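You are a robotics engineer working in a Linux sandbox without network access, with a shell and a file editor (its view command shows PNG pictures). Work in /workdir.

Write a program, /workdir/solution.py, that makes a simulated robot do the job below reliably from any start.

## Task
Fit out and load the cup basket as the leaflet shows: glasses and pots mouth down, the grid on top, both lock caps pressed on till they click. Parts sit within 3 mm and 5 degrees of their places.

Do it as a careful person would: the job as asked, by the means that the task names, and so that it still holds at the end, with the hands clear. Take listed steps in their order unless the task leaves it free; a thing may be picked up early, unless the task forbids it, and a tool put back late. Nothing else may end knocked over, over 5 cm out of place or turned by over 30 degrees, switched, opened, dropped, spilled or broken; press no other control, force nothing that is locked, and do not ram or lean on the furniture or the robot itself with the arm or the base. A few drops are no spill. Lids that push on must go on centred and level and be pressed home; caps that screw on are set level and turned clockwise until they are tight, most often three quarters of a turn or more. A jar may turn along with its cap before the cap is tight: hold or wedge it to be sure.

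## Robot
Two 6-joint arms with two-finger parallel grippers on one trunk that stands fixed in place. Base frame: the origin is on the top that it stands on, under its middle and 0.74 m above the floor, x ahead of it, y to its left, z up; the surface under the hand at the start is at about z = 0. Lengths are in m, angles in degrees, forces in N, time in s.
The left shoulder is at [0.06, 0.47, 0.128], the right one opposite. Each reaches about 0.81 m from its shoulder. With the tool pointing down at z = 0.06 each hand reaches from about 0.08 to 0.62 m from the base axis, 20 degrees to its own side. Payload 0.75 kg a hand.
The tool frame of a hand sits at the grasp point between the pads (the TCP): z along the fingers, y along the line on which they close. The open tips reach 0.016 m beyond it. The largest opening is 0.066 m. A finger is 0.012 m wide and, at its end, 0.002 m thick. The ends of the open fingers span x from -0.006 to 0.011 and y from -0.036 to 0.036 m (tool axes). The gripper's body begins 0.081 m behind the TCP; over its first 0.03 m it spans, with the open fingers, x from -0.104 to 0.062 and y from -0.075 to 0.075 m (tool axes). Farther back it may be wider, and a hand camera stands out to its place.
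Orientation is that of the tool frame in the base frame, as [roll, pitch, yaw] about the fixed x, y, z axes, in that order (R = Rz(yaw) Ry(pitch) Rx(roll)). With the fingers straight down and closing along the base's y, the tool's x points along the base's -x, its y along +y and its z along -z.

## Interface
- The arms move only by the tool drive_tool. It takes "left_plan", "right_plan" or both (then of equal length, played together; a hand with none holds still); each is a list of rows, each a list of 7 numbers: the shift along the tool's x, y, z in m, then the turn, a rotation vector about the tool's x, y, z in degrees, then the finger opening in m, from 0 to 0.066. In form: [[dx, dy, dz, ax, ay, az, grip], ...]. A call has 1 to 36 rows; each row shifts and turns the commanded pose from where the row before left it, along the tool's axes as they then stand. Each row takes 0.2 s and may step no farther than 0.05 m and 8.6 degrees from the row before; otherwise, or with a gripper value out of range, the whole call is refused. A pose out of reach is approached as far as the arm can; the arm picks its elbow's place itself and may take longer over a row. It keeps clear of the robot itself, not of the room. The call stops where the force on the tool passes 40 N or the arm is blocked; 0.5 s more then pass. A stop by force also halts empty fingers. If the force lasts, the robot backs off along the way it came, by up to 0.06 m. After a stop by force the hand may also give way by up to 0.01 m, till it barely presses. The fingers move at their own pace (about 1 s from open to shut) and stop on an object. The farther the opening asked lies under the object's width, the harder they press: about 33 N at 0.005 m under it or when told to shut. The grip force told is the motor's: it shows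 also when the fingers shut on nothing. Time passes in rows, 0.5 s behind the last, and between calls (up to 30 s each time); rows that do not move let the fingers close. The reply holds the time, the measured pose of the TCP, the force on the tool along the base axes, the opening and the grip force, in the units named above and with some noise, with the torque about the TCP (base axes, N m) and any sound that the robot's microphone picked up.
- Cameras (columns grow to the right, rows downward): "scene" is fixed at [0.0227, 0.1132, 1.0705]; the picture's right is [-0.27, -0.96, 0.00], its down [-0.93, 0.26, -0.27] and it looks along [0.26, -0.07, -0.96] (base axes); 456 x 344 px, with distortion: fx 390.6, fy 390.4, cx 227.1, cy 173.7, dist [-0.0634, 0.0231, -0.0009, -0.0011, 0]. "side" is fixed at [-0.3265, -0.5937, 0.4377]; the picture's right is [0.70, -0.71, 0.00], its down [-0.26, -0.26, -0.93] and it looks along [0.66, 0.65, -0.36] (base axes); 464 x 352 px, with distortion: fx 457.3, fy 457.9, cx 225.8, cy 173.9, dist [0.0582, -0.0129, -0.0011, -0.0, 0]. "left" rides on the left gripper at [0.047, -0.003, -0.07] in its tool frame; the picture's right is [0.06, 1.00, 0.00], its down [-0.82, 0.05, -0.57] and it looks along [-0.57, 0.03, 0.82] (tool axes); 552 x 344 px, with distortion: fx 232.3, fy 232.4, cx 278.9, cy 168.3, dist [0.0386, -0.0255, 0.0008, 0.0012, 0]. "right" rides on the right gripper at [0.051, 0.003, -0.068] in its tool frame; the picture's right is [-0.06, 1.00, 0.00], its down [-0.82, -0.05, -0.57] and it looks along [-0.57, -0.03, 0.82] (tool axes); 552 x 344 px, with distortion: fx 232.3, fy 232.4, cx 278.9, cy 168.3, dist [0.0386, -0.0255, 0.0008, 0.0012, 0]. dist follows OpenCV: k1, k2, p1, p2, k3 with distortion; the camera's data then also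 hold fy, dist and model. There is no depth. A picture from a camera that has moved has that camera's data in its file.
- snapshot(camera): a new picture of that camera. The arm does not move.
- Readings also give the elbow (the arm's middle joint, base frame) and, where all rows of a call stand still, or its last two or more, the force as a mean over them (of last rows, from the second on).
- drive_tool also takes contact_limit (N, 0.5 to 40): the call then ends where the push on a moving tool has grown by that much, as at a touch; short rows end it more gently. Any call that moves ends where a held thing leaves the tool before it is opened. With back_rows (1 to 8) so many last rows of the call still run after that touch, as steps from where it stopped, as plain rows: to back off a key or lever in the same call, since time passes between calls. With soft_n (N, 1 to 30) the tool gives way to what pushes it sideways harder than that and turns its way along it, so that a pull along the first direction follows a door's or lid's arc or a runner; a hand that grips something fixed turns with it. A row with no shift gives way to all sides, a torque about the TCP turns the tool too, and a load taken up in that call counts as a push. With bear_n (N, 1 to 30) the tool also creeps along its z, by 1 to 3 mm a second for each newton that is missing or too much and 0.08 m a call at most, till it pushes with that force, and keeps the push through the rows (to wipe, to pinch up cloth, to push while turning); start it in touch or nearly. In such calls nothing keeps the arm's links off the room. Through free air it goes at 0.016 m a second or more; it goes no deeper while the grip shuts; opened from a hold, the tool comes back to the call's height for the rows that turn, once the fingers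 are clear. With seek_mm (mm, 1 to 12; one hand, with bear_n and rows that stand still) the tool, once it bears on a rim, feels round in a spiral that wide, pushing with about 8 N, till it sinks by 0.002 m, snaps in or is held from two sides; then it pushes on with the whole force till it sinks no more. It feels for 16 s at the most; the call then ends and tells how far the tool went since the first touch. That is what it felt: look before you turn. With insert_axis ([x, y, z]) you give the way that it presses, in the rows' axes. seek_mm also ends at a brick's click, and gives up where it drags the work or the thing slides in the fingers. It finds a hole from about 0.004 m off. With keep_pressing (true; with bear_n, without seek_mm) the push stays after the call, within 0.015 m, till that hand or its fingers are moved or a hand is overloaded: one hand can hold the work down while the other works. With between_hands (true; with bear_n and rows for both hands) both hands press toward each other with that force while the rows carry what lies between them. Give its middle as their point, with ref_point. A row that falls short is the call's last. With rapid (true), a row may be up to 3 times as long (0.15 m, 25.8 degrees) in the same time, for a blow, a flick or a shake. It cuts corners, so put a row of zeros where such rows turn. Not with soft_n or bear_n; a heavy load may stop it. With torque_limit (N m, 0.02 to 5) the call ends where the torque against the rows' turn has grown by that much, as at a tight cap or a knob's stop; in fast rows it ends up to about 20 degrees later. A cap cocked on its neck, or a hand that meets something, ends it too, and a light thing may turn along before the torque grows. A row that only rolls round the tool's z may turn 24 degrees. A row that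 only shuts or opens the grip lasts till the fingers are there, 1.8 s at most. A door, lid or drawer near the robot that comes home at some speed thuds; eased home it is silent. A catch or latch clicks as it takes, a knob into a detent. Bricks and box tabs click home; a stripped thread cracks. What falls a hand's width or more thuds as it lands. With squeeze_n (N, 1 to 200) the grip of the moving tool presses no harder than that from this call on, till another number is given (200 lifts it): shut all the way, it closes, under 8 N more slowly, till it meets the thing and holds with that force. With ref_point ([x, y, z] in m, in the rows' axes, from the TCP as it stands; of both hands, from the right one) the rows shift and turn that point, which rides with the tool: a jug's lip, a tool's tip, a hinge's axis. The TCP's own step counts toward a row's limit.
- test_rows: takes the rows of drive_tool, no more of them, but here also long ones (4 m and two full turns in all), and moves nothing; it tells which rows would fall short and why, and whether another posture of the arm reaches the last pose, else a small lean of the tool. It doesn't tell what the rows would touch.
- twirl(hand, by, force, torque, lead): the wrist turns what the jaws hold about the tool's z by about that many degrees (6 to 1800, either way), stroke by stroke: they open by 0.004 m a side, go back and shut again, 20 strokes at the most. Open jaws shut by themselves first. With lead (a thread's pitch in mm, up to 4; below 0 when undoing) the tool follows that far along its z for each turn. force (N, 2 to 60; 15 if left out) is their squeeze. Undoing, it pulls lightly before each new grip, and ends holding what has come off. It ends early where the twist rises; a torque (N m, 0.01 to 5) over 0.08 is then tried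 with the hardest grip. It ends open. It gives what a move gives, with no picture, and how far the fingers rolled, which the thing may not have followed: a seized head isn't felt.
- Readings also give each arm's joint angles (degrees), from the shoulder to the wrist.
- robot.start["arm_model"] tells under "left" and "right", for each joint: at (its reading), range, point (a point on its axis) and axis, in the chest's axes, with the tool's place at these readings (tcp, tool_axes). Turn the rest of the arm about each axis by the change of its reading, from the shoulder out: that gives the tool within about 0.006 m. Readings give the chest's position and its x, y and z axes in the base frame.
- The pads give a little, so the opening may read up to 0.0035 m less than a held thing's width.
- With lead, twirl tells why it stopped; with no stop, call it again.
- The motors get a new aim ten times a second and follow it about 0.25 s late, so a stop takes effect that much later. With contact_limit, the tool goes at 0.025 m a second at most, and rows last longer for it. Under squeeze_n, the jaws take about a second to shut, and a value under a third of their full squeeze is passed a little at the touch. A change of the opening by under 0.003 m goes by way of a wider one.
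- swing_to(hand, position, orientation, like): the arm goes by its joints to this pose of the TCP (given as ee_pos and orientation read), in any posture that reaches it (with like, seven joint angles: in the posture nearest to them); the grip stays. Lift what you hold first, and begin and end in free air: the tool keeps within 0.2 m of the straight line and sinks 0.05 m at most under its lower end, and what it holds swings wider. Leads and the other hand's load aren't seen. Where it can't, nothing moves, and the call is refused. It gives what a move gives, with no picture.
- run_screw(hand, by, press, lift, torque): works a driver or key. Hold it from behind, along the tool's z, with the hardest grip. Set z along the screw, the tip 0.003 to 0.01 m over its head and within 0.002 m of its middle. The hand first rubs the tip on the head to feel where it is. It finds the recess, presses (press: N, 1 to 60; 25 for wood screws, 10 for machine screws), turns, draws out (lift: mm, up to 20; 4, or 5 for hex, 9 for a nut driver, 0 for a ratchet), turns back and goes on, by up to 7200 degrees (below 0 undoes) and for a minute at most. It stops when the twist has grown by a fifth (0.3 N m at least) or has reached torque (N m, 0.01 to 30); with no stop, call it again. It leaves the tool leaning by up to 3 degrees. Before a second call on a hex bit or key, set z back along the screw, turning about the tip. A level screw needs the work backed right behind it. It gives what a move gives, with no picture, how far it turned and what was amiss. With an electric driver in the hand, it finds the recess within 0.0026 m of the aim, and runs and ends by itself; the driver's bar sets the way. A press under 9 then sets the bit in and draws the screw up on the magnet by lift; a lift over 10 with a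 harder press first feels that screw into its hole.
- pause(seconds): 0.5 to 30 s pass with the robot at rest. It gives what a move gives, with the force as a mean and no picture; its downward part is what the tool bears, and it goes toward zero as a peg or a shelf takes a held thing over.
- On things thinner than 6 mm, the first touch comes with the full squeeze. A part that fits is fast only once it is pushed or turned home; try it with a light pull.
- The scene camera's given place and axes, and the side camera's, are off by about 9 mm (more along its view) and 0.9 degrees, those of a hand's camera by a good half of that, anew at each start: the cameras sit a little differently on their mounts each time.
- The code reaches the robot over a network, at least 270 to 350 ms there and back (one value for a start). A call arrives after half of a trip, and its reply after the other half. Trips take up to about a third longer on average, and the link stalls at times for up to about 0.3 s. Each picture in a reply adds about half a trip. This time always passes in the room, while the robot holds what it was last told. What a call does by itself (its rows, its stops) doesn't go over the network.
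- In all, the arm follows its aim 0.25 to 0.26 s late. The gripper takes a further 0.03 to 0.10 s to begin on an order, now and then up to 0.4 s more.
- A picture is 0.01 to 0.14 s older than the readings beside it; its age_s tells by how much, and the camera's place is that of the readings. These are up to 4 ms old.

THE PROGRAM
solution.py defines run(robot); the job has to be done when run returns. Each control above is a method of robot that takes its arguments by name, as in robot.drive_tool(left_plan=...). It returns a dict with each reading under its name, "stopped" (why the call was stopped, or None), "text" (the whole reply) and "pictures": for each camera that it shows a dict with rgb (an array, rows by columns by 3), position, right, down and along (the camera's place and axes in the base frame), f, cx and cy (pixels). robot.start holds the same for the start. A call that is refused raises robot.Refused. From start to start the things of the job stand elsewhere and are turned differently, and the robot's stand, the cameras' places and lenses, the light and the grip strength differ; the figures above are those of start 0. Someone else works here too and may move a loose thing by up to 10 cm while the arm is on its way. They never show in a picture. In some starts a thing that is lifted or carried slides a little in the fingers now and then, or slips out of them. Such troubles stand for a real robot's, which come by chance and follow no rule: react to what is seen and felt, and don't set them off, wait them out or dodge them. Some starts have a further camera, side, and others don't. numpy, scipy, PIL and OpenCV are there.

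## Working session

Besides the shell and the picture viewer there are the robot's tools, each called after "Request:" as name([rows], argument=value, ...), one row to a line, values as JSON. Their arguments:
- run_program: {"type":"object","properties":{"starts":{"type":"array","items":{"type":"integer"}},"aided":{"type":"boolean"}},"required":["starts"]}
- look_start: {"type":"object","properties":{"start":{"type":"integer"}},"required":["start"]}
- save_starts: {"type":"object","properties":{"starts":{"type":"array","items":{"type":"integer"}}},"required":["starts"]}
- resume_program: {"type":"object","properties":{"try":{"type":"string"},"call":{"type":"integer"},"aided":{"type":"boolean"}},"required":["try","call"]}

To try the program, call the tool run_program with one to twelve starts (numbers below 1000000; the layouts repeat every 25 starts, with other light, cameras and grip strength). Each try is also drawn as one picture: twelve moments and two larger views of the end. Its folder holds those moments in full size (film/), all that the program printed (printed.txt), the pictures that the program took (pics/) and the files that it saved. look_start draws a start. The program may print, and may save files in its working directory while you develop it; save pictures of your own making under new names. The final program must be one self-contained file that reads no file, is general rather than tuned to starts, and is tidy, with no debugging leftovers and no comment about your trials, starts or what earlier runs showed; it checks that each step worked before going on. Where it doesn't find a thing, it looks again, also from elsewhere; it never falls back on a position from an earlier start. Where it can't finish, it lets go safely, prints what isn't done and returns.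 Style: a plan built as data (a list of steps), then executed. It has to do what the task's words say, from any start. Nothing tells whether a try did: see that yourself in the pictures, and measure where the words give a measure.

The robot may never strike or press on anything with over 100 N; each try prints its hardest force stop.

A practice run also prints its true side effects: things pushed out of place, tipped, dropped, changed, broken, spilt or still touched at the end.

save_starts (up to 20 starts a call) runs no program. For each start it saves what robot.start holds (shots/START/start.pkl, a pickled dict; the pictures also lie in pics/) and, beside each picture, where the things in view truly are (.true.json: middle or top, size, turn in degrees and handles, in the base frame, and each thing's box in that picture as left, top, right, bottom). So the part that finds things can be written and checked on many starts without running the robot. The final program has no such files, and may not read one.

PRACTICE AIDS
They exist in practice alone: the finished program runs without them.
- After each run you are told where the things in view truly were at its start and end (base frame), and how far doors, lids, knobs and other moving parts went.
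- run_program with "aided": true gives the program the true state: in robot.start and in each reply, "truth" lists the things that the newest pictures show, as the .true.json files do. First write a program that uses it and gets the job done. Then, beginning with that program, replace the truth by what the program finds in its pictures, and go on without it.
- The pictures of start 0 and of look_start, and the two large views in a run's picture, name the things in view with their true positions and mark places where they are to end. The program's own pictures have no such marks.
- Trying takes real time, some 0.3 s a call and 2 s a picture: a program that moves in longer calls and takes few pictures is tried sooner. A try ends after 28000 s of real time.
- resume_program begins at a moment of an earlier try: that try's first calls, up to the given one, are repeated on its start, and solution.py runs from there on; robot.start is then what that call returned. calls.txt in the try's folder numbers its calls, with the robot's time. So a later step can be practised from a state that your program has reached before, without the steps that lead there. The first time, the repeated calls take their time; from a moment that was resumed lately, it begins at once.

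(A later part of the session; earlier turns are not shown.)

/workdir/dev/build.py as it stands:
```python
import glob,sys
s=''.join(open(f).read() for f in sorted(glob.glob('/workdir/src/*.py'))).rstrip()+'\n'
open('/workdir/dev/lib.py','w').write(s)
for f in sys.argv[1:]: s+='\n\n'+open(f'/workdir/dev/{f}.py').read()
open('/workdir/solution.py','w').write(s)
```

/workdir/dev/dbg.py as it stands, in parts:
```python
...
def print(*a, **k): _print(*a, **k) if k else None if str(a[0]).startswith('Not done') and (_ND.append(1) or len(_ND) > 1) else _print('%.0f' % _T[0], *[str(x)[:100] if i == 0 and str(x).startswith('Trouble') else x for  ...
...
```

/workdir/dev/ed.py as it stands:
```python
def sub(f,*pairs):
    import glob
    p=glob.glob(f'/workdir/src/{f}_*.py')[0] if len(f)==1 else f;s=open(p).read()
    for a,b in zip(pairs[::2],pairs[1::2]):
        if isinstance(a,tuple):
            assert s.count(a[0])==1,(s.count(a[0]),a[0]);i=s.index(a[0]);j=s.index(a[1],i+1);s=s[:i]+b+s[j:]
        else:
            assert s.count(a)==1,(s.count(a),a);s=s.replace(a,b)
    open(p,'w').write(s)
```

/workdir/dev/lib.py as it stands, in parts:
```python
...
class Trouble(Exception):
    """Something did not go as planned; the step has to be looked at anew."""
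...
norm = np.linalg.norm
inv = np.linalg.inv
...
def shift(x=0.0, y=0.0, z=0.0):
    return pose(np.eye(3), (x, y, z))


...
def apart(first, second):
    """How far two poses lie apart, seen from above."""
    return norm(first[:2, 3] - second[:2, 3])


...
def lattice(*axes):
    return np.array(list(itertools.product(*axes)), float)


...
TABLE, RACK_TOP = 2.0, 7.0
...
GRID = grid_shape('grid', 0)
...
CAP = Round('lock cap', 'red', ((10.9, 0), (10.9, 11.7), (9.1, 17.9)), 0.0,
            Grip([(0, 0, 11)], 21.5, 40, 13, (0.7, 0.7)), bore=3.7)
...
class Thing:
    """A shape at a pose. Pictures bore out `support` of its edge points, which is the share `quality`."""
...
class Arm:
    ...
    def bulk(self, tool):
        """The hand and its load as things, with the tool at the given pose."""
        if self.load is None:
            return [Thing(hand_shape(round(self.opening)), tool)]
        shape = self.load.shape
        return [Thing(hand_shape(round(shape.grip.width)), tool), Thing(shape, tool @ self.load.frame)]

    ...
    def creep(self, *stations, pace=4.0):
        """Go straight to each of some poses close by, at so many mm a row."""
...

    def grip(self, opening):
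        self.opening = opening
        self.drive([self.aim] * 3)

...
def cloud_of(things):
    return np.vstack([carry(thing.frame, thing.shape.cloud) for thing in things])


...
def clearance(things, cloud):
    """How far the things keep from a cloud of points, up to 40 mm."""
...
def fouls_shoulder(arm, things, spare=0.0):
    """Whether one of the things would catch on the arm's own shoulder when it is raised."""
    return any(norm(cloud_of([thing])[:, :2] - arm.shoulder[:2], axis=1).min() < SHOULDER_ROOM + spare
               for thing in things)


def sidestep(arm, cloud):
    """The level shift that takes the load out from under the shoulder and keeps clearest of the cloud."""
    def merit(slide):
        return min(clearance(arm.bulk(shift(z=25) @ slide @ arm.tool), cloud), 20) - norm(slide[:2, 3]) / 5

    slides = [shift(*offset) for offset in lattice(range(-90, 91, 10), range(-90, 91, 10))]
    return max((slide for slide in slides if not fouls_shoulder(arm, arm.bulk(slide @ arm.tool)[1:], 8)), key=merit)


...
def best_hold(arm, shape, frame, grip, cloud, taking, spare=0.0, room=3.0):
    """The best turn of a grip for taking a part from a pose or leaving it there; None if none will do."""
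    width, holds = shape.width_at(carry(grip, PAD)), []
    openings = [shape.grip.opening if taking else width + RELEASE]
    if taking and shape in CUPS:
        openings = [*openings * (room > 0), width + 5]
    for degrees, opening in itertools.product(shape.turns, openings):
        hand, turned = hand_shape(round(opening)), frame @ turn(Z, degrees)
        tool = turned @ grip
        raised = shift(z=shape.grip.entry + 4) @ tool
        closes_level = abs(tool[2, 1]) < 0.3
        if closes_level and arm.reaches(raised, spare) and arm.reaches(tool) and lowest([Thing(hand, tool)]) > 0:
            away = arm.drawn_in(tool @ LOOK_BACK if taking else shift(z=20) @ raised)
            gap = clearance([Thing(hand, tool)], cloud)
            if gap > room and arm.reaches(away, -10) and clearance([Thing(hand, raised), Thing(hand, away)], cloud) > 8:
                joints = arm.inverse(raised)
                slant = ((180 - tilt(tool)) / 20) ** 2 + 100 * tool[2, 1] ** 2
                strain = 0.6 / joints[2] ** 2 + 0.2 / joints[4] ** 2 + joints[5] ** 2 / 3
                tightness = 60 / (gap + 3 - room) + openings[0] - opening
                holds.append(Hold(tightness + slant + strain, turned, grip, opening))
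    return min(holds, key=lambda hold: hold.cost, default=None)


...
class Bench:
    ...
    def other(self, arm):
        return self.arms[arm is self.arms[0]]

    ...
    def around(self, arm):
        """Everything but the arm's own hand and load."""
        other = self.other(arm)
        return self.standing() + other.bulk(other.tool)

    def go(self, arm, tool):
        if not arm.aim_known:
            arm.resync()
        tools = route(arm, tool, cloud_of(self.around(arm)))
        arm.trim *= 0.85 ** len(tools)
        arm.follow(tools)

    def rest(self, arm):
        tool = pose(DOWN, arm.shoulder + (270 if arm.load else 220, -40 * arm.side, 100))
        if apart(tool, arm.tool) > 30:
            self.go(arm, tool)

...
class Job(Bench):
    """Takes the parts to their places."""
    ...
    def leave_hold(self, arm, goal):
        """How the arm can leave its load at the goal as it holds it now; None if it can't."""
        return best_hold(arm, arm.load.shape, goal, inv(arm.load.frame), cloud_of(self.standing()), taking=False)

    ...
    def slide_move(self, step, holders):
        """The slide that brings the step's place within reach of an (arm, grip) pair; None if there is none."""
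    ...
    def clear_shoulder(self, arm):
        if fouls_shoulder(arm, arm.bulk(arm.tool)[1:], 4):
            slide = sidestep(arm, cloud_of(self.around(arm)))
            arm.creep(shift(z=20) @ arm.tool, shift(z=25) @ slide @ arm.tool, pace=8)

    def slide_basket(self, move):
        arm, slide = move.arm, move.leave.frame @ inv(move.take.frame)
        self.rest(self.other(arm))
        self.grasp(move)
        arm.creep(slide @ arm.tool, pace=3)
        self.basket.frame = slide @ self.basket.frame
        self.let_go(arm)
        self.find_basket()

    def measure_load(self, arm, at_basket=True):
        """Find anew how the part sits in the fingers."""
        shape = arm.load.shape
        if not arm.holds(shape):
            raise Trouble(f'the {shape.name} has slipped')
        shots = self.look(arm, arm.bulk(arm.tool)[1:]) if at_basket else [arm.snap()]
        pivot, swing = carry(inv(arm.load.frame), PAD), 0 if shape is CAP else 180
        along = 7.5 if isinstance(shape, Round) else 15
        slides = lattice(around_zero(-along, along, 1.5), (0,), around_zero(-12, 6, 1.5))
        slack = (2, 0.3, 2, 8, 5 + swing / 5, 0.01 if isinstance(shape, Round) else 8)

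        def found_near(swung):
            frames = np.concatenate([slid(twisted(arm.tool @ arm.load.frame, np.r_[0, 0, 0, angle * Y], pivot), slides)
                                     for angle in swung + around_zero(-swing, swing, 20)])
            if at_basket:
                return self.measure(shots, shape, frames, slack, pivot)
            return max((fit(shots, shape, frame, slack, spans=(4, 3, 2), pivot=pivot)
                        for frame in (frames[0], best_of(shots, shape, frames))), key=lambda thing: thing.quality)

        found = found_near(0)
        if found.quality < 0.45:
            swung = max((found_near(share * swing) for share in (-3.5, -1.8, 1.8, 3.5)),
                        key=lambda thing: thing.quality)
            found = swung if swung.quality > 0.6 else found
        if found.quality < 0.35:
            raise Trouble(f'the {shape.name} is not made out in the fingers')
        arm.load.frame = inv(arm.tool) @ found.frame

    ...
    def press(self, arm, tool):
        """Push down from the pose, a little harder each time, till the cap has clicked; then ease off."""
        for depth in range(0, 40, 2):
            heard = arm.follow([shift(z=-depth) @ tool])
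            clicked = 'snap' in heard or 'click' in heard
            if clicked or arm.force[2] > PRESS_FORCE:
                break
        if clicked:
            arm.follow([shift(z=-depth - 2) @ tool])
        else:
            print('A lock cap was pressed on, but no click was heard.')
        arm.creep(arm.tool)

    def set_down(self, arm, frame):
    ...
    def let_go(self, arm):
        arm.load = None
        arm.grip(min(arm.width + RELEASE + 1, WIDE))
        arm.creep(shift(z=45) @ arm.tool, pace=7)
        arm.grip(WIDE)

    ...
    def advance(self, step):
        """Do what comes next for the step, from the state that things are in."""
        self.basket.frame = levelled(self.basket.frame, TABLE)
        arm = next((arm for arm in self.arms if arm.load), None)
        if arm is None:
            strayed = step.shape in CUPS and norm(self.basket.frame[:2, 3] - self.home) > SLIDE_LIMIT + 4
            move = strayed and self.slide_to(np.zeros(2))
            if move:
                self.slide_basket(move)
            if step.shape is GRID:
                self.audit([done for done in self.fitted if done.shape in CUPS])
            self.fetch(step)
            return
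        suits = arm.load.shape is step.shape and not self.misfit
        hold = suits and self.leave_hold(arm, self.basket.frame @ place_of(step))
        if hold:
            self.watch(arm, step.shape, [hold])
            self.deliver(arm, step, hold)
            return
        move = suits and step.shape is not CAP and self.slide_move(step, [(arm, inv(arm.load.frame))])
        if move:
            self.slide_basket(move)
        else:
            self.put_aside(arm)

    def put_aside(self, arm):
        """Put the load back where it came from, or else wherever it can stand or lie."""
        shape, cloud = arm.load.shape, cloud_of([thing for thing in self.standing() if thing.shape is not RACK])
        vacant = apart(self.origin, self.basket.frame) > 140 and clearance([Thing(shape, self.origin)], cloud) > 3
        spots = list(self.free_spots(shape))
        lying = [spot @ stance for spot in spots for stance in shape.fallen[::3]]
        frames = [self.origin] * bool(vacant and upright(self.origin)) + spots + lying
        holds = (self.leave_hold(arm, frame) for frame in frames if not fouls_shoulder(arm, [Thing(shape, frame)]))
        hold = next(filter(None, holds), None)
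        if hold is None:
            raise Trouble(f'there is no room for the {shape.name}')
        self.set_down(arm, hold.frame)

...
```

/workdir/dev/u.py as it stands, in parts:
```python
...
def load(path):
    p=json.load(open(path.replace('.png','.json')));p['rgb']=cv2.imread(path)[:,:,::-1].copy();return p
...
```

```bash
cd /workdir && cat > /tmp/e2.py <<'EOF'
from ed import sub
sub('g',
'''        arm.creep(slide @ arm.tool, pace=3)
''',
'''        arm.creep(slide @ arm.tool, pace=3)
        arm.relax()
''',
'''            print('A lock cap was pressed on, but no click was heard.')
        arm.creep(arm.tool)
''',
'''            print('A lock cap was pressed on, but no click was heard.')
        arm.relax()
''',
'''        """Do what comes next for the step, from the state that things are in."""
''',
'''        """Do what comes next for the step, from the state that things are in.

        A slide of the basket may shift the cups in it, so they are checked last thing before the grid is taken.
        """
''',
'''        move = suits and step.shape is not CAP and self.slide_move(step, [(arm, inv(arm.load.frame))])
''',
'''        move = suits and step.shape not in (GRID, CAP) and self.slide_move(step, [(arm, inv(arm.load.frame))])
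''')
sub('d',
'''    def grip(self, opening):
''',
'''    def relax(self):
        """Stop pushing, and stay where the tool has got to."""
        self.creep(self.tool)

    def grip(self, opening):
''')
sub('e',
'''                strain = 0.6 / joints[2] ** 2 + 0.2 / joints[4] ** 2 + joints[5] ** 2 / 3
''',
'''                strain = (2 if shape is GRID else 0.6) / joints[2] ** 2 + 0.2 / joints[4] ** 2 + joints[5] ** 2 / 3
''')
EOF
./py /tmp/e2.py; cat dev/t5.py; echo ----; cat dev/t7.py; echo ----; cat dev/t8.py; grep -l "RELAY" runs/0[34]*/log.txt | while read f; do awk -v f=$f '/STEP/{s=$3" "$4} /RELAY/{print f, $1, s, $3,$4,$5,$6}' $f; done | grep "grid\|divider"
cat > dev/score.py <<'EOF'
"""stdin lines: start bx by yaw | L x y x y | X x y x y | G xy*3 | S xy*3 | C xy*3 | grid xy | cap xy   (mm)"""
import sys, numpy as np
for l in sys.stdin:
    p = [np.array(s.split(), float) for s in l.split('|')]
    if len(p) < 2: continue
    n, bx, by, a = p[0]; a = np.radians(a); R = np.array([[np.cos(a), -np.sin(a)], [np.sin(a), np.cos(a)]])
    if R[:, 1].sum() < 0: R = -R
    cells = lambda y: [(x, y) for x in (-68, 0, 68)]
    want = [[(0, 32), (0, -32)], [(34, 0), (-34, 0)], cells(-64), cells(0), cells(64), [(0, 0)], [(113, 0), (-113, 0)]]
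    if len(p) == 4: want = want[2:5]
    out = []
    for q, w in zip(p[1:], want):
        loc = (q.reshape(-1, 2) - (bx, by)) @ R
        d = np.linalg.norm(loc[:, None] - np.array(w), axis=2)
        assert len(set(d.argmin(1))) == len(d)
        out.append(d.min(1).round(1))
    print(int(n), 'max %.1f' % max(o.max() for o in out), *out)
EOF
echo "126 315 -33 73|257 -13 281 52 234 -78|340 33 318 -32 294 -98|401 12 379 -52 356 -116
130 298 21 -92|236 92 234 24 232 -44|300 89 296 -46 298 22|362 21 364 88 360 -48" | python3 dev/score.py
```

```text
PLAN = [s for s in PLAN if s.shape in (GRID, CAP)]
----
PLAN = [s for s in PLAN if s.shape is SAUCE_POT]
----
def _run(robot):
    job = Job(robot); job.overview()
    arm = job.arms[1]
    rng = np.random.default_rng(0)
    R = []
    cloud = cloud_of(job.fixed)
    cases = [((110, -90), 80)] + [((rng.choice(range(110, 480, 30)) if i % 2 else rng.choice((110, 140, 170)), rng.choice(range(-330, 121, 30))), rng.choice(RIGHTING_LEANS[5:])) for i in range(900)]
    for spot, lean in cases:
        grip = shift(0, 0, 49) @ pose(leaning(lean)) @ shift(*-PAD)
        hold = best_hold(arm, GLASS, shift(*spot, 2), grip, cloud, taking=False)
        if not hold: continue
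        if len(R) % 2:
            for k in rng.permutation(24):
                t = hold.frame @ turn(Z, 15 * k) @ grip
                if arm.reaches(t) and arm.reaches(shift(z=50) @ t) and clearance(arm.bulk(t), cloud) > 3: hold = hold._replace(frame=hold.frame @ turn(Z, 15 * k)); break
        tool = hold.frame @ grip
        if not R: tool = shift(z=-50) @ arm.forward(np.radians([115, 61, 120, -89, 79, 148]))
        try: tools = route(arm, shift(z=50) @ tool, cloud)
        except Trouble: continue
        tools = tools[::-1][::1 + len(tools) // 34][::-1] + [shift(z=25) @ tool, tool]
        rows = [[*(to_twist(inv(a) @ b)[:3] / 1000).tolist(), *np.degrees(to_twist(inv(a) @ b)[3:] / 1000).tolist(), 0.04] for a, b in zip([arm.aim] + tools, tools)]
        try: r = robot.test_rows(right_plan=rows)
        except robot.Refused as e: r = dict(text='REFUSED ' + str(e))
        if not R: log(list(r))
        R.append((spot, lean, tools, r['text']))
        log(spot, lean, len(rows), np.degrees(arm.inverse(tool)).round(), r['text'].replace('\n', ' | ')[:400])
        if len(R) > 150: break
    pickle.dump(R, open('tr.pkl', 'wb'))
runs/030_start37/log.txt 1607 grid (0, left [110. 180. 2.]
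runs/031_start31/log.txt 270 grid (0, left [110. 240. 2.]
runs/031_start31/log.txt 285 grid (0, left [110. 240. 2.]
runs/031_start31/log.txt 290 grid (0, left [110. 240. 2.]
runs/031_start54/log.txt 227 grid (0, left [226.9 348.6 3.3]
runs/031_start54/log.txt 245 grid (0, left [226.9 348.6 3.3]
runs/031_start54/log.txt 256 grid (0, left [226.9 348.6 3.3]
runs/031_start55/log.txt 246 grid (0, left [175.1 298.6 3.1]
runs/031_start55/log.txt 261 grid (0, left [175.1 298.6 3.1]
runs/031_start55/log.txt 266 grid (0, left [175.1 298.6 3.1]
126 max 7.4 [3.5 7.4 1.3] [5.2 3.2 1.1] [5.1 2.8 0.8]
130 max 2.2 [0.9 0.8 0.8] [0.4 1.  1. ] [2.2 1.3 1.3]
```

```bash
cd /workdir && cat > dev/t9.py <<'EOF'
PLAN = [s for s in PLAN if s.shape in (GRID,)]
_miss = Job.miss; _n = [0]
def _m(job, arm, place):
    if arm.load.shape is GRID and _n[0] < 2:
        _n[0] += 1; job.misfit = True
        if _n[0] == 2: job.origin = job.basket.frame
        raise Trouble('test put aside')
    return _miss(job, arm, place)
Job.miss = _m
EOF
python3 dev/build.py dbg t9
```

```text
(no output)
```

Request:
run_program(starts=[126,127,129,130,131,133,137,141], aided=true)

```text
start 126: the program ran to its end; ended at 446 s after 233 calls; force stops 0; side effects: none; picture: runs/044_start126/film.png
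truly, at the start (base frame, m): 
truly, at the end (base frame, m): 
187 Trouble: test put aside.
274 Trouble: test put aside.
343 Trouble: the left arm stopped: stopped in row 1 (left hand): the held thing left the tool; the comma
445 end t=445 cpu=50 shots=79

start 127: the program ran to its end; ended at 381 s after 194 calls; force stops 0; side effects: none; picture: runs/044_start127/film.png
truly, at the start (base frame, m): 
truly, at the end (base frame, m): 
117 slide [-20.   9.]
201 Trouble: test put aside.
278 Trouble: test put aside.
381 end t=381 cpu=29 shots=73

start 129: the program ran to its end; ended at 359 s after 208 calls; force stops 0; side effects: none; picture: runs/044_start129/film.png
truly, at the start (base frame, m): 
truly, at the end (base frame, m): 
157 Trouble: test put aside.
234 Trouble: test put aside.
358 end t=358 cpu=31 shots=73

start 130: the program ran to its end; ended at 191 s after 113 calls; force stops 0; side effects: hold grid is still touched; picture: runs/044_start130/film.png
truly, at the start (base frame, m): 
truly, at the end (base frame, m): 
161 Trouble: test put aside.
169 Trouble: there is no room for the grid.
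171 Trouble: there is no room for the grid.
173 Trouble: there is no room for the grid.
174 Trouble: there is no room for the grid.
176 Trouble: there is no room for the grid.
178 Trouble: there is no room for the grid.
180 Trouble: there is no room for the grid.
181 Trouble: there is no room for the grid.
183 Trouble: there is no room for the grid.
185 Trouble: there is no room for the grid.
186 Trouble: there is no room for the grid.
186 Trouble: there is no room for the grid.
191 Trouble: there is no room for the grid.
191 Trouble: there is no room for the grid.
191 Not done: the grid at x = 0, y = 0 mm in the basket.
191 end t=191 cpu=28 shots=55

start 131: the program ran to its end; ended at 350 s after 182 calls; force stops 0; side effects: none; picture: runs/044_start131/film.png
truly, at the start (base frame, m): 
truly, at the end (base frame, m): 
170 Trouble: test put aside.
248 Trouble: test put aside.
350 end t=350 cpu=35 shots=69

start 133: the program ran to its end; ended at 250 s after 139 calls; force stops 0; side effects: hold grid is still touched; picture: runs/044_start133/film.png
truly, at the start (base frame, m): 
truly, at the end (base frame, m): 
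152 Trouble: test put aside.
223 Trouble: test put aside.
230 Trouble: there is no room for the grid.
232 Trouble: there is no room for the grid.
233 Trouble: there is no room for the grid.
235 Trouble: there is no room for the grid.
237 Trouble: there is no room for the grid.
238 Trouble: there is no room for the grid.
240 Trouble: there is no room for the grid.
242 Trouble: there is no room for the grid.
244 Trouble: there is no room for the grid.
245 Trouble: there is no room for the grid.
250 Trouble: there is no room for the grid.
250 Trouble: there is no room for the grid.
250 Not done: the grid at x = 0, y = 0 mm in the basket.
250 end t=250 cpu=40 shots=61

start 137: the program ran to its end; ended at 349 s after 192 calls; force stops 0; side effects: none; picture: runs/044_start137/film.png
truly, at the start (base frame, m): 
truly, at the end (base frame, m): 
165 Trouble: test put aside.
248 Trouble: test put aside.
349 end t=349 cpu=24 shots=72

start 141: the program ran to its end; ended at 219 s after 125 calls; force stops 0; side effects: hold grid is still touched; picture: runs/044_start141/film.png
truly, at the start (base frame, m): 
truly, at the end (base frame, m): 
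128 Trouble: the grid is not where it was.
191 Trouble: test put aside.
198 Trouble: there is no room for the grid.
200 Trouble: there is no room for the grid.
202 Trouble: there is no room for the grid.
203 Trouble: there is no room for the grid.
205 Trouble: there is no room for the grid.
207 Trouble: there is no room for the grid.
209 Trouble: there is no room for the grid.
210 Trouble: there is no room for the grid.
212 Trouble: there is no room for the grid.
214 Trouble: there is no room for the grid.
214 Trouble: there is no room for the grid.
219 Trouble: there is no room for the grid.
219 Trouble: there is no room for the grid.
219 Not done: the grid at x = 0, y = 0 mm in the basket.
219 end t=219 cpu=30 shots=59
```

```bash
cd /workdir && cat > /tmp/e3.py <<'EOF'
from ed import sub
sub('e',
'''def sidestep(arm, cloud):
    """The level shift that takes the load out from under the shoulder and keeps clearest of the cloud."""
    def merit(slide):
        return min(clearance(arm.bulk(shift(z=25) @ slide @ arm.tool), cloud), 20) - norm(slide[:2, 3]) / 5

    slides = [shift(*offset) for offset in lattice(range(-90, 91, 10), range(-90, 91, 10))]
    return max((slide for slide in slides if not fouls_shoulder(arm, arm.bulk(slide @ arm.tool)[1:], 8)), key=merit)
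''',
'''def sidestep(arm, tool, cloud):
    """The tool pose, shifted if need be to take the load out from under the shoulder and clear of the cloud."""
    if not fouls_shoulder(arm, arm.bulk(tool)[1:], 4):
        return tool
    options = [shift(*offset) @ tool for offset in lattice(range(-90, 91, 10), range(-90, 91, 10))]
    return max((option for option in options if not fouls_shoulder(arm, arm.bulk(option)[1:], 8)),
               key=lambda option: min(clearance(arm.bulk(option), cloud), 20) - apart(option, tool) / 5)
''')
sub('g',
'''            slide = sidestep(arm, cloud_of(self.around(arm)))
            arm.creep(shift(z=20) @ arm.tool, shift(z=25) @ slide @ arm.tool, pace=8)
''',
'''            aside = sidestep(arm, shift(z=25) @ arm.tool, cloud_of(self.around(arm)))
            arm.creep(shift(z=20) @ arm.tool, aside, pace=8)
''',
'''        shape = arm.load.shape
        self.stops.append(np.r_[frame[:2, 3], TABLE])
        self.rest(self.other(arm))
        self.go(arm, shift(z=50) @ frame @ inv(arm.load.frame))
''',
'''        above = shift(z=48) @ frame @ inv(arm.load.frame)
        self.stops.append(np.r_[frame[:2, 3], TABLE])
        self.rest(self.other(arm))
        self.go(arm, sidestep(arm, above, cloud_of(self.around(arm))))
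        arm.creep(above, pace=8)
''',
'''        self.let_go(arm)
        self.loose.append(Thing(shape, frame))
''',
'''        self.loose.append(Thing(arm.load.shape, frame))
        self.let_go(arm)
''',
'''        holds = (self.leave_hold(arm, frame) for frame in frames if not fouls_shoulder(arm, [Thing(shape, frame)]))
        hold = next(filter(None, holds), None)
''',
'''        hold = next(filter(None, (self.leave_hold(arm, frame) for frame in frames)), None)
''')
EOF
./py /tmp/e3.py; grep -h "pick left grid\|RELAY" runs/044_*/log.txt; ./lg 044_start141 110 160; python3 dev/build.py dbg t9
```

```text
 144   pick left grid [136.  255.1   0.7 -93.4   0.8] lean 20 at [ 0.  0. 17.] cost 11.0
 195 RELAY left [110. 180.   2.]
 237   pick left grid [110. 180.   2.   0.   0.] lean 20 at [ 0.  0. 17.] cost 10.9
 282 RELAY left [110. 240.   2.]
 324   pick left grid [110. 240.   2.   0.   0.] lean 20 at [ 0.  0. 17.] cost 10.9
 385   pick left grid [110.5 239.5   0.7  -0.2   0.9] lean 20 at [ 0.  0. 17.] cost 11.1
 171   pick left grid [248.1 268.    2.7 -13.6   0.4] lean 28 at [ 0.  0. 17.] cost 13.3
 209 RELAY left [248.1 268.    2.7]
 248   pick left grid [248.1 268.    2.7 -13.6   0.4] lean 28 at [ 0.  0. 17.] cost 28.4
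 286 RELAY left [200. 240.   2.]
 328   pick left grid [200. 240.   2.   0.   0.] lean 28 at [ 0.  0. 17.] cost 13.6
 122   pick left grid [226.7 348.7   3.7 -91.3   0.7] lean 0 at [ 0.  0. 17.] cost 6.8
 164 RELAY left [320. 330.   2.]
 203   pick left grid [320. 330.   2.   0.   0.] lean 10 at [ 0.  0. 17.] cost 6.3
 242 RELAY left [320. 330.   2.]
 279   pick left grid [320. 330.   2.   0.   0.] lean 0 at [ 0.  0. 17.] cost 6.6
 130   pick left grid [174.9 299.6   2.8  -8.4   0.7] lean 0 at [ 0.  0. 17.] cost 6.7
 134   pick left grid [130.4 287.8   2.4   1.1   1. ] lean 10 at [ 0.  0. 17.] cost 7.6
 178 RELAY left [110. 240.   2.]
 218   pick left grid [110. 240.   2.   0.   0.] lean 10 at [ 0.  0. 17.] cost 7.6
 256 RELAY left [110. 240.   2.]
 297   pick left grid [110. 240.   2.   0.   0.] lean 0 at [ 0.  0. 17.] cost 8.5
 124   pick left grid [285.7 328.2   2.2   9.3   0.4] lean 10 at [ 0.  0. 17.] cost 6.4
 159 RELAY left [285.7 328.2   2.2]
 195   pick left grid [285.7 328.2   2.2   9.3   0.4] lean 0 at [ 0.  0. 17.] cost 6.6
 130   pick left grid [230.6 245.5   2.4  21.4   0.4] lean 20 at [ 0.  0. 17.] cost 10.5
 174 RELAY left [230.6 245.5   2.4]
 214   pick left grid [230.6 245.5   2.4  21.4   0.4] lean 20 at [ 0.  0. 17.] cost 11.2
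 256 RELAY left [170. 180.   2.]
 296   pick left grid [170. 180.   2.   0.   0.] lean 20 at [ 0.  0. 17.] cost 10.3
 120   pick left grid [173.3 298.6   1.7  -7.2   1.2] lean 0 at [ 0.  0. 17.] cost 7.1
 161   pick left grid [210.7 365.4   2.5 -14.1   0.5] lean 0 at [ 0.  0. 17.] cost 6.8
 110    go left [280.  431.6 228.1] [-10. 104. 104.   0.  91. -10.]
 114    go right [274.1 -89.8 166.4] [ 61.  85. 109.  -0.  23.   1.]
 116    go left [361.3  56.9 145.3] [-54.  46.  47.  -0.  89. -62.]
 120     fit#122 look_from basket[34] 858/880 [-0.4  0.2  0.1  2.8 -1.9 -0.2]
 120   pick left grid [173.3 298.6   1.7  -7.2   1.2] lean 0 at [ 0.  0. 17.] cost 7.1
 120    go left [176.3 322.3 148.9] [-53. 110. 123.   1.  77. -46.]
 125     presence grid 0.88
 128    settle left [-1.2  0.  -1.3  6.5 -2.3 -0.9] F [ 0.7 -0.4  2.8]
 128     fit#125 grasp grid[36] 278/278 grid[37] 10/179 [ 1.   1.  -0.1 -0.8 -0.6  0.1]
 128     fit#126 grasp grid[37] 10/180 [-0.2 -0.5 -0.3 -0.1  0.2 -0.1]
 128     presence grid 0.01
 128 TROUBLE the grid is not where it was
 133    grip left 66.0 66.0 F [ 0.3 -0.2 -1.7]
 133    go right [ 280.  -431.4  228.1] [ 10. 104. 104.   0.  91.  10.]
 137    go left [302.  140.  269.3] [-54.  76.  68.  -0.  87.   1.]
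 140    go left [158.1 328.6 276.1] [-56. 110.  98.   0. 106.   1.]
 143 STEP grid (0, 0, 73.5, 0) cpu 26
 143    go left [305.6 136.1 209.7] [-54.  80.  86.  -0.  65.   1.]
 147    go right [322.3 -53.2 194.1] [ 55.  69.  77.  10.  57. -21.]
 151    go left [280.  431.6 228.1] [-10. 104. 104.   0.  91. -10.]
 155    go right [274.  -89.7 166.6] [ 61.  85. 109.  -0.  23.   1.]
 157    go left [361.3  57.1 145.4] [-54.  46.  47.  -0.  89. -62.]
```

```bash
cd /workdir && sed -i 's/_n\[0\] < 2/_n[0] < 1/' dev/t9.py && python3 dev/build.py dbg t9
```

```text
(no output)
```

Request:
run_program(starts=[126,129,130,131,141,134,138,142], aided=true)

```text
start 126: the program ran to its end; ended at 277 s after 137 calls; force stops 0; side effects: none; picture: runs/045_start126/film.png
truly, at the start (base frame, m): 
truly, at the end (base frame, m): 
179 Trouble: test put aside.
277 end t=277 cpu=40 shots=57

start 129: the program ran to its end; ended at 259 s after 142 calls; force stops 0; side effects: none; picture: runs/045_start129/film.png
truly, at the start (base frame, m): 
truly, at the end (base frame, m): 
153 Trouble: test put aside.
258 end t=258 cpu=25 shots=55

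start 130: the program ran to its end; ended at 183 s after 113 calls; force stops 0; side effects: hold grid is still touched; picture: runs/045_start130/film.png
truly, at the start (base frame, m): 
truly, at the end (base frame, m): 
153 Trouble: test put aside.
162 Trouble: there is no room for the grid.
163 Trouble: there is no room for the grid.
165 Trouble: there is no room for the grid.
166 Trouble: there is no room for the grid.
168 Trouble: there is no room for the grid.
170 Trouble: there is no room for the grid.
172 Trouble: there is no room for the grid.
173 Trouble: there is no room for the grid.
175 Trouble: there is no room for the grid.
177 Trouble: there is no room for the grid.
178 Trouble: there is no room for the grid.
178 Trouble: there is no room for the grid.
183 Trouble: there is no room for the grid.
183 Trouble: there is no room for the grid.
183 Not done: the grid at x = 0, y = 0 mm in the basket.
183 end t=183 cpu=24 shots=53

start 131: the program ran to its end; ended at 287 s after 147 calls; force stops 0; side effects: none; picture: runs/045_start131/film.png
truly, at the start (base frame, m): 
truly, at the end (base frame, m): 
188 Trouble: test put aside.
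286 end t=286 cpu=37 shots=62

start 141: the program ran to its end; ended at 1348 s after 632 calls; force stops 0; side effects: none; picture: runs/045_start141/film.png
truly, at the start (base frame, m): 
truly, at the end (base frame, m): 
142 Trouble: the left arm stopped: stopped in row 11 (left hand): the held thing left the tool; the comm
511 Trouble: no grid is found.
864 Trouble: no grid is found.
1216 Trouble: no grid is found.
1232 Trouble: no grid is found.
1248 Trouble: no grid is found.
1263 Trouble: no grid is found.
1278 Trouble: no grid is found.
1294 Trouble: no grid is found.
1309 Trouble: no grid is found.
1324 Trouble: no grid is found.
1339 Trouble: no grid is found.
1347 Not done: the grid at x = 0, y = 0 mm in the basket.
1347 end t=1347 cpu=136 shots=285

start 134: the program ran to its end; ended at 251 s after 134 calls; force stops 0; side effects: none; picture: runs/045_start134/film.png
truly, at the start (base frame, m): 
truly, at the end (base frame, m): 
151 Trouble: test put aside.
251 end t=251 cpu=25 shots=57

start 138: the program ran to its end; ended at 411 s after 206 calls; force stops 0; side effects: none; picture: runs/045_start138/film.png
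truly, at the start (base frame, m): 
truly, at the end (base frame, m): 
298 Trouble: test put aside.
411 end t=411 cpu=54 shots=89

start 142: the program ran to its end; ended at 243 s after 131 calls; force stops 0; side effects: none; picture: runs/045_start142/film.png
truly, at the start (base frame, m): 
truly, at the end (base frame, m): 
144 Trouble: test put aside.
242 end t=242 cpu=24 shots=55
```

```bash
cd /workdir && awk '$1>=115 && $1<=165' runs/045_start141/log.txt | grep -v "track_mesh\|sight_b" | cut -c1-190; grep "MAP\|CAL" runs/045_start130/log.txt | cut -c1-900; grep "MAP" runs/045_start138/log.txt | cut -c1-900
```

```text
 118     fit#125 look_from basket[34] 859/878 [ 0.4  0.4 -0.   2.6 -2.1 -0.1]
 118   pick left grid [173.3 298.4   2.   -7.2   1.2] lean 0 at [ 0.  0. 17.] cost 7.1
 118    go left [176.4 322.  149.2] [-53. 110. 123.   1.  77. -46.]
 122     presence grid 0.89
 125      creep left [-1.3 -0.5 -1.2  6.  -0.7 -4.5] F [0.3 1.  1.9] trim [0. 0. 0. 0. 0. 0.]
 125    settle left [-1.3 -0.5 -1.2  6.  -0.7 -4.5] F [0.3 1.  1.9]
 125     fit#128 grasp grid[36] 277/277 grid[37] 180/180 [-0.2 -0.2  0.2 -1.   2.7  0.3]
 125     fit#129 grasp grid[37] 179/179 [-0.2 -0.1  0.1  0.   0.3 -0.5]
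 125     presence grid 0.88
 127      creep left [-1.2  0.1  0.1  1.7 -2.1  0.4] F [-0.3  0.   0.4] trim [0. 0. 0. 0. 0. 0.]
 127    settle left [-1.2  0.1  0.1  1.7 -2.1  0.4] F [-0.3  0.   0.4]
 129      creep left [-1.6 -1.2 -1.1  2.8 -2.7 -0.6] F [0.2 0.3 2.7] trim [0. 0. 0. 0. 0. 0.]
 130      creep left [-1.4 -1.2 -0.9  2.8 -2.7 -0.6] F [ 1.3 -1.6  1.1] trim [-0.7  0.1  1.9 -0.1 -0.5 -0.4]
 131      creep left [-1.  -0.8 -0.6  1.  -1.  -0.6] F [ 1.2 -1.7 -0.7] trim [-1.   0.2  3.5 -0.3 -0.6 -0.5]
 132      creep left [ 0.3 -0.2  0.2  0.9 -1.  -2.3] F [ 1.4 -1.1  0.1] trim [-1.4  0.7  5.  -0.3 -1.1 -0.7]
 132    settle left [ 0.3 -0.2  0.2  0.9 -1.  -2.3] F [ 1.4 -1.1  0.1]
 134    grip left 0 13.4 F [ 1.4 -3.   1.8]
 136      creep left [-1.1  0.1 -1.4  1.4  5.7 -2.5] F [ 0.2 -0.4 -4.1] trim [-1.4  0.7  5.  -0.3 -1.1 -0.7]
 140      creep left [-0.2  0.8 -0.3 -2.1  0.6 -2.5] F [-0.1  2.8 -2. ] trim [-1.4  0.7  5.  -0.3 -1.1 -0.7]
 140    go left [361.1  56.7 180.7] [-54.  45.  39.  -0.  97. -62.]
 142 HEARD heard: thud
 142 STOP left stopped in row 11 (left hand): the held thing left the tool; the commanded pose is now the measured one [227.4 123.5 185.6 179.6 179.4] [ 2.4 -4.2  0.9] 0.0
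 142 STOP right stopped in row 11 (left hand): the held thing left the tool; the commanded pose is now the measured one [ 272.6  -90.7  167.  -119.2  137. ] [ 0.6 -0.3  0.5] 66.0
 142 TROUBLE the left arm stopped: stopped in row 11 (left hand): the held thing left the tool; the commanded pose is now the measured one
 144    grip left 8.0 8.0 F [ 1.8 -4.8  1.4]
 146    grip left 66.0 65.6 F [ 1.5 -3.2  0.2]
 146    go right [ 280.  -431.4  228.1] [ 10. 104. 104.   0.  91.  10.]
 150    go left [302.  139.7 269.2] [-54.  76.  68.  -0.  87.   1.]
 154    go left [216.3 155.2 276.1] [-64.  76.  66.   0. 105.   1.]
 156    go left [114.2 188.7 241.2] [-91.  99.  99.  17.  81. -64.]
 159    go left [305.8 135.9 209.7] [-54.  80.  86.  -0.  65.   1.]
  64 CAL [array([-11.,   2.,  -1.,  -4., -33.,  48.]), array([  7.,   0.,  -3.,   3., -29.,  30.])] [300.9  21.    1.5 -92.1   0.1] leaflet [ 500.  -111.7    0.     0.    30. ] [-3. -3.]
 100 MAP grid [175. 299.   3. 172.] 1.00; long divider [396. 340.   8.  68.] 0.99; cream pot [ 310. -255.    0.    0.] 0.92; cream pot [ 404. -165.    1.    0.] 0.92; long divider [423. 328.  10.  68.] 0.89; cream pot [ 243. -387.   -1.    0.] 0.86; cross divider [480. 304.   5.  67.] 0.86; cross divider [451. 317.   8.  68.] 0.85; lock cap [ 462. -101.    1.    0.] 0.82; lock cap [153.  -4.  -0.  -0.] 0.77; shot glass [ 241. -176.   -0.    0.] 0.72; shot glass [ 333. -370.    1.    0.] 0.59; sauce pot [ 438. -377.    1.   -0.] 0.59; shot glass [ 414. -261.   -1.   -0.] 0.54; sauce pot [ 317. -165.    0.    0.] 0.46; sauce pot [ 130. -136.   -1.    0.] 0.43 missing []
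 230 MAP grid [261. 343.   3.  91.] 0.99; long divider [465. 322.  10.  90.] 0.98; lock cap [514. -59.   1.   0.] 0.84; long divider [435. 299.   7.  90.] 0.84; cross divider [495. 321.   8.  90.] 0.83; cross divider [526. 320.   5.  90.] 0.83; lock cap [ 213. -204.   -0.    0.] 0.80; cream pot [ 375. -231.    3.   -0.] 0.77; shot glass [ 351. -332.    2.    0.] 0.67; shot glass [ 497. -218.   -1.   -0.] 0.65; cream pot [ 477. -145.    3.    0.] 0.65; cream pot [ 268. -338.    3.   -0.] 0.54; shot glass [ 300. -144.    1.   -0.] 0.42; sauce pot [ 391. -142.    2.    0.] 0.39; sauce pot [ 296. -219.    2.    0.] 0.39; sauce pot [ 544. -313.    2.    0.] 0.19 missing []
```

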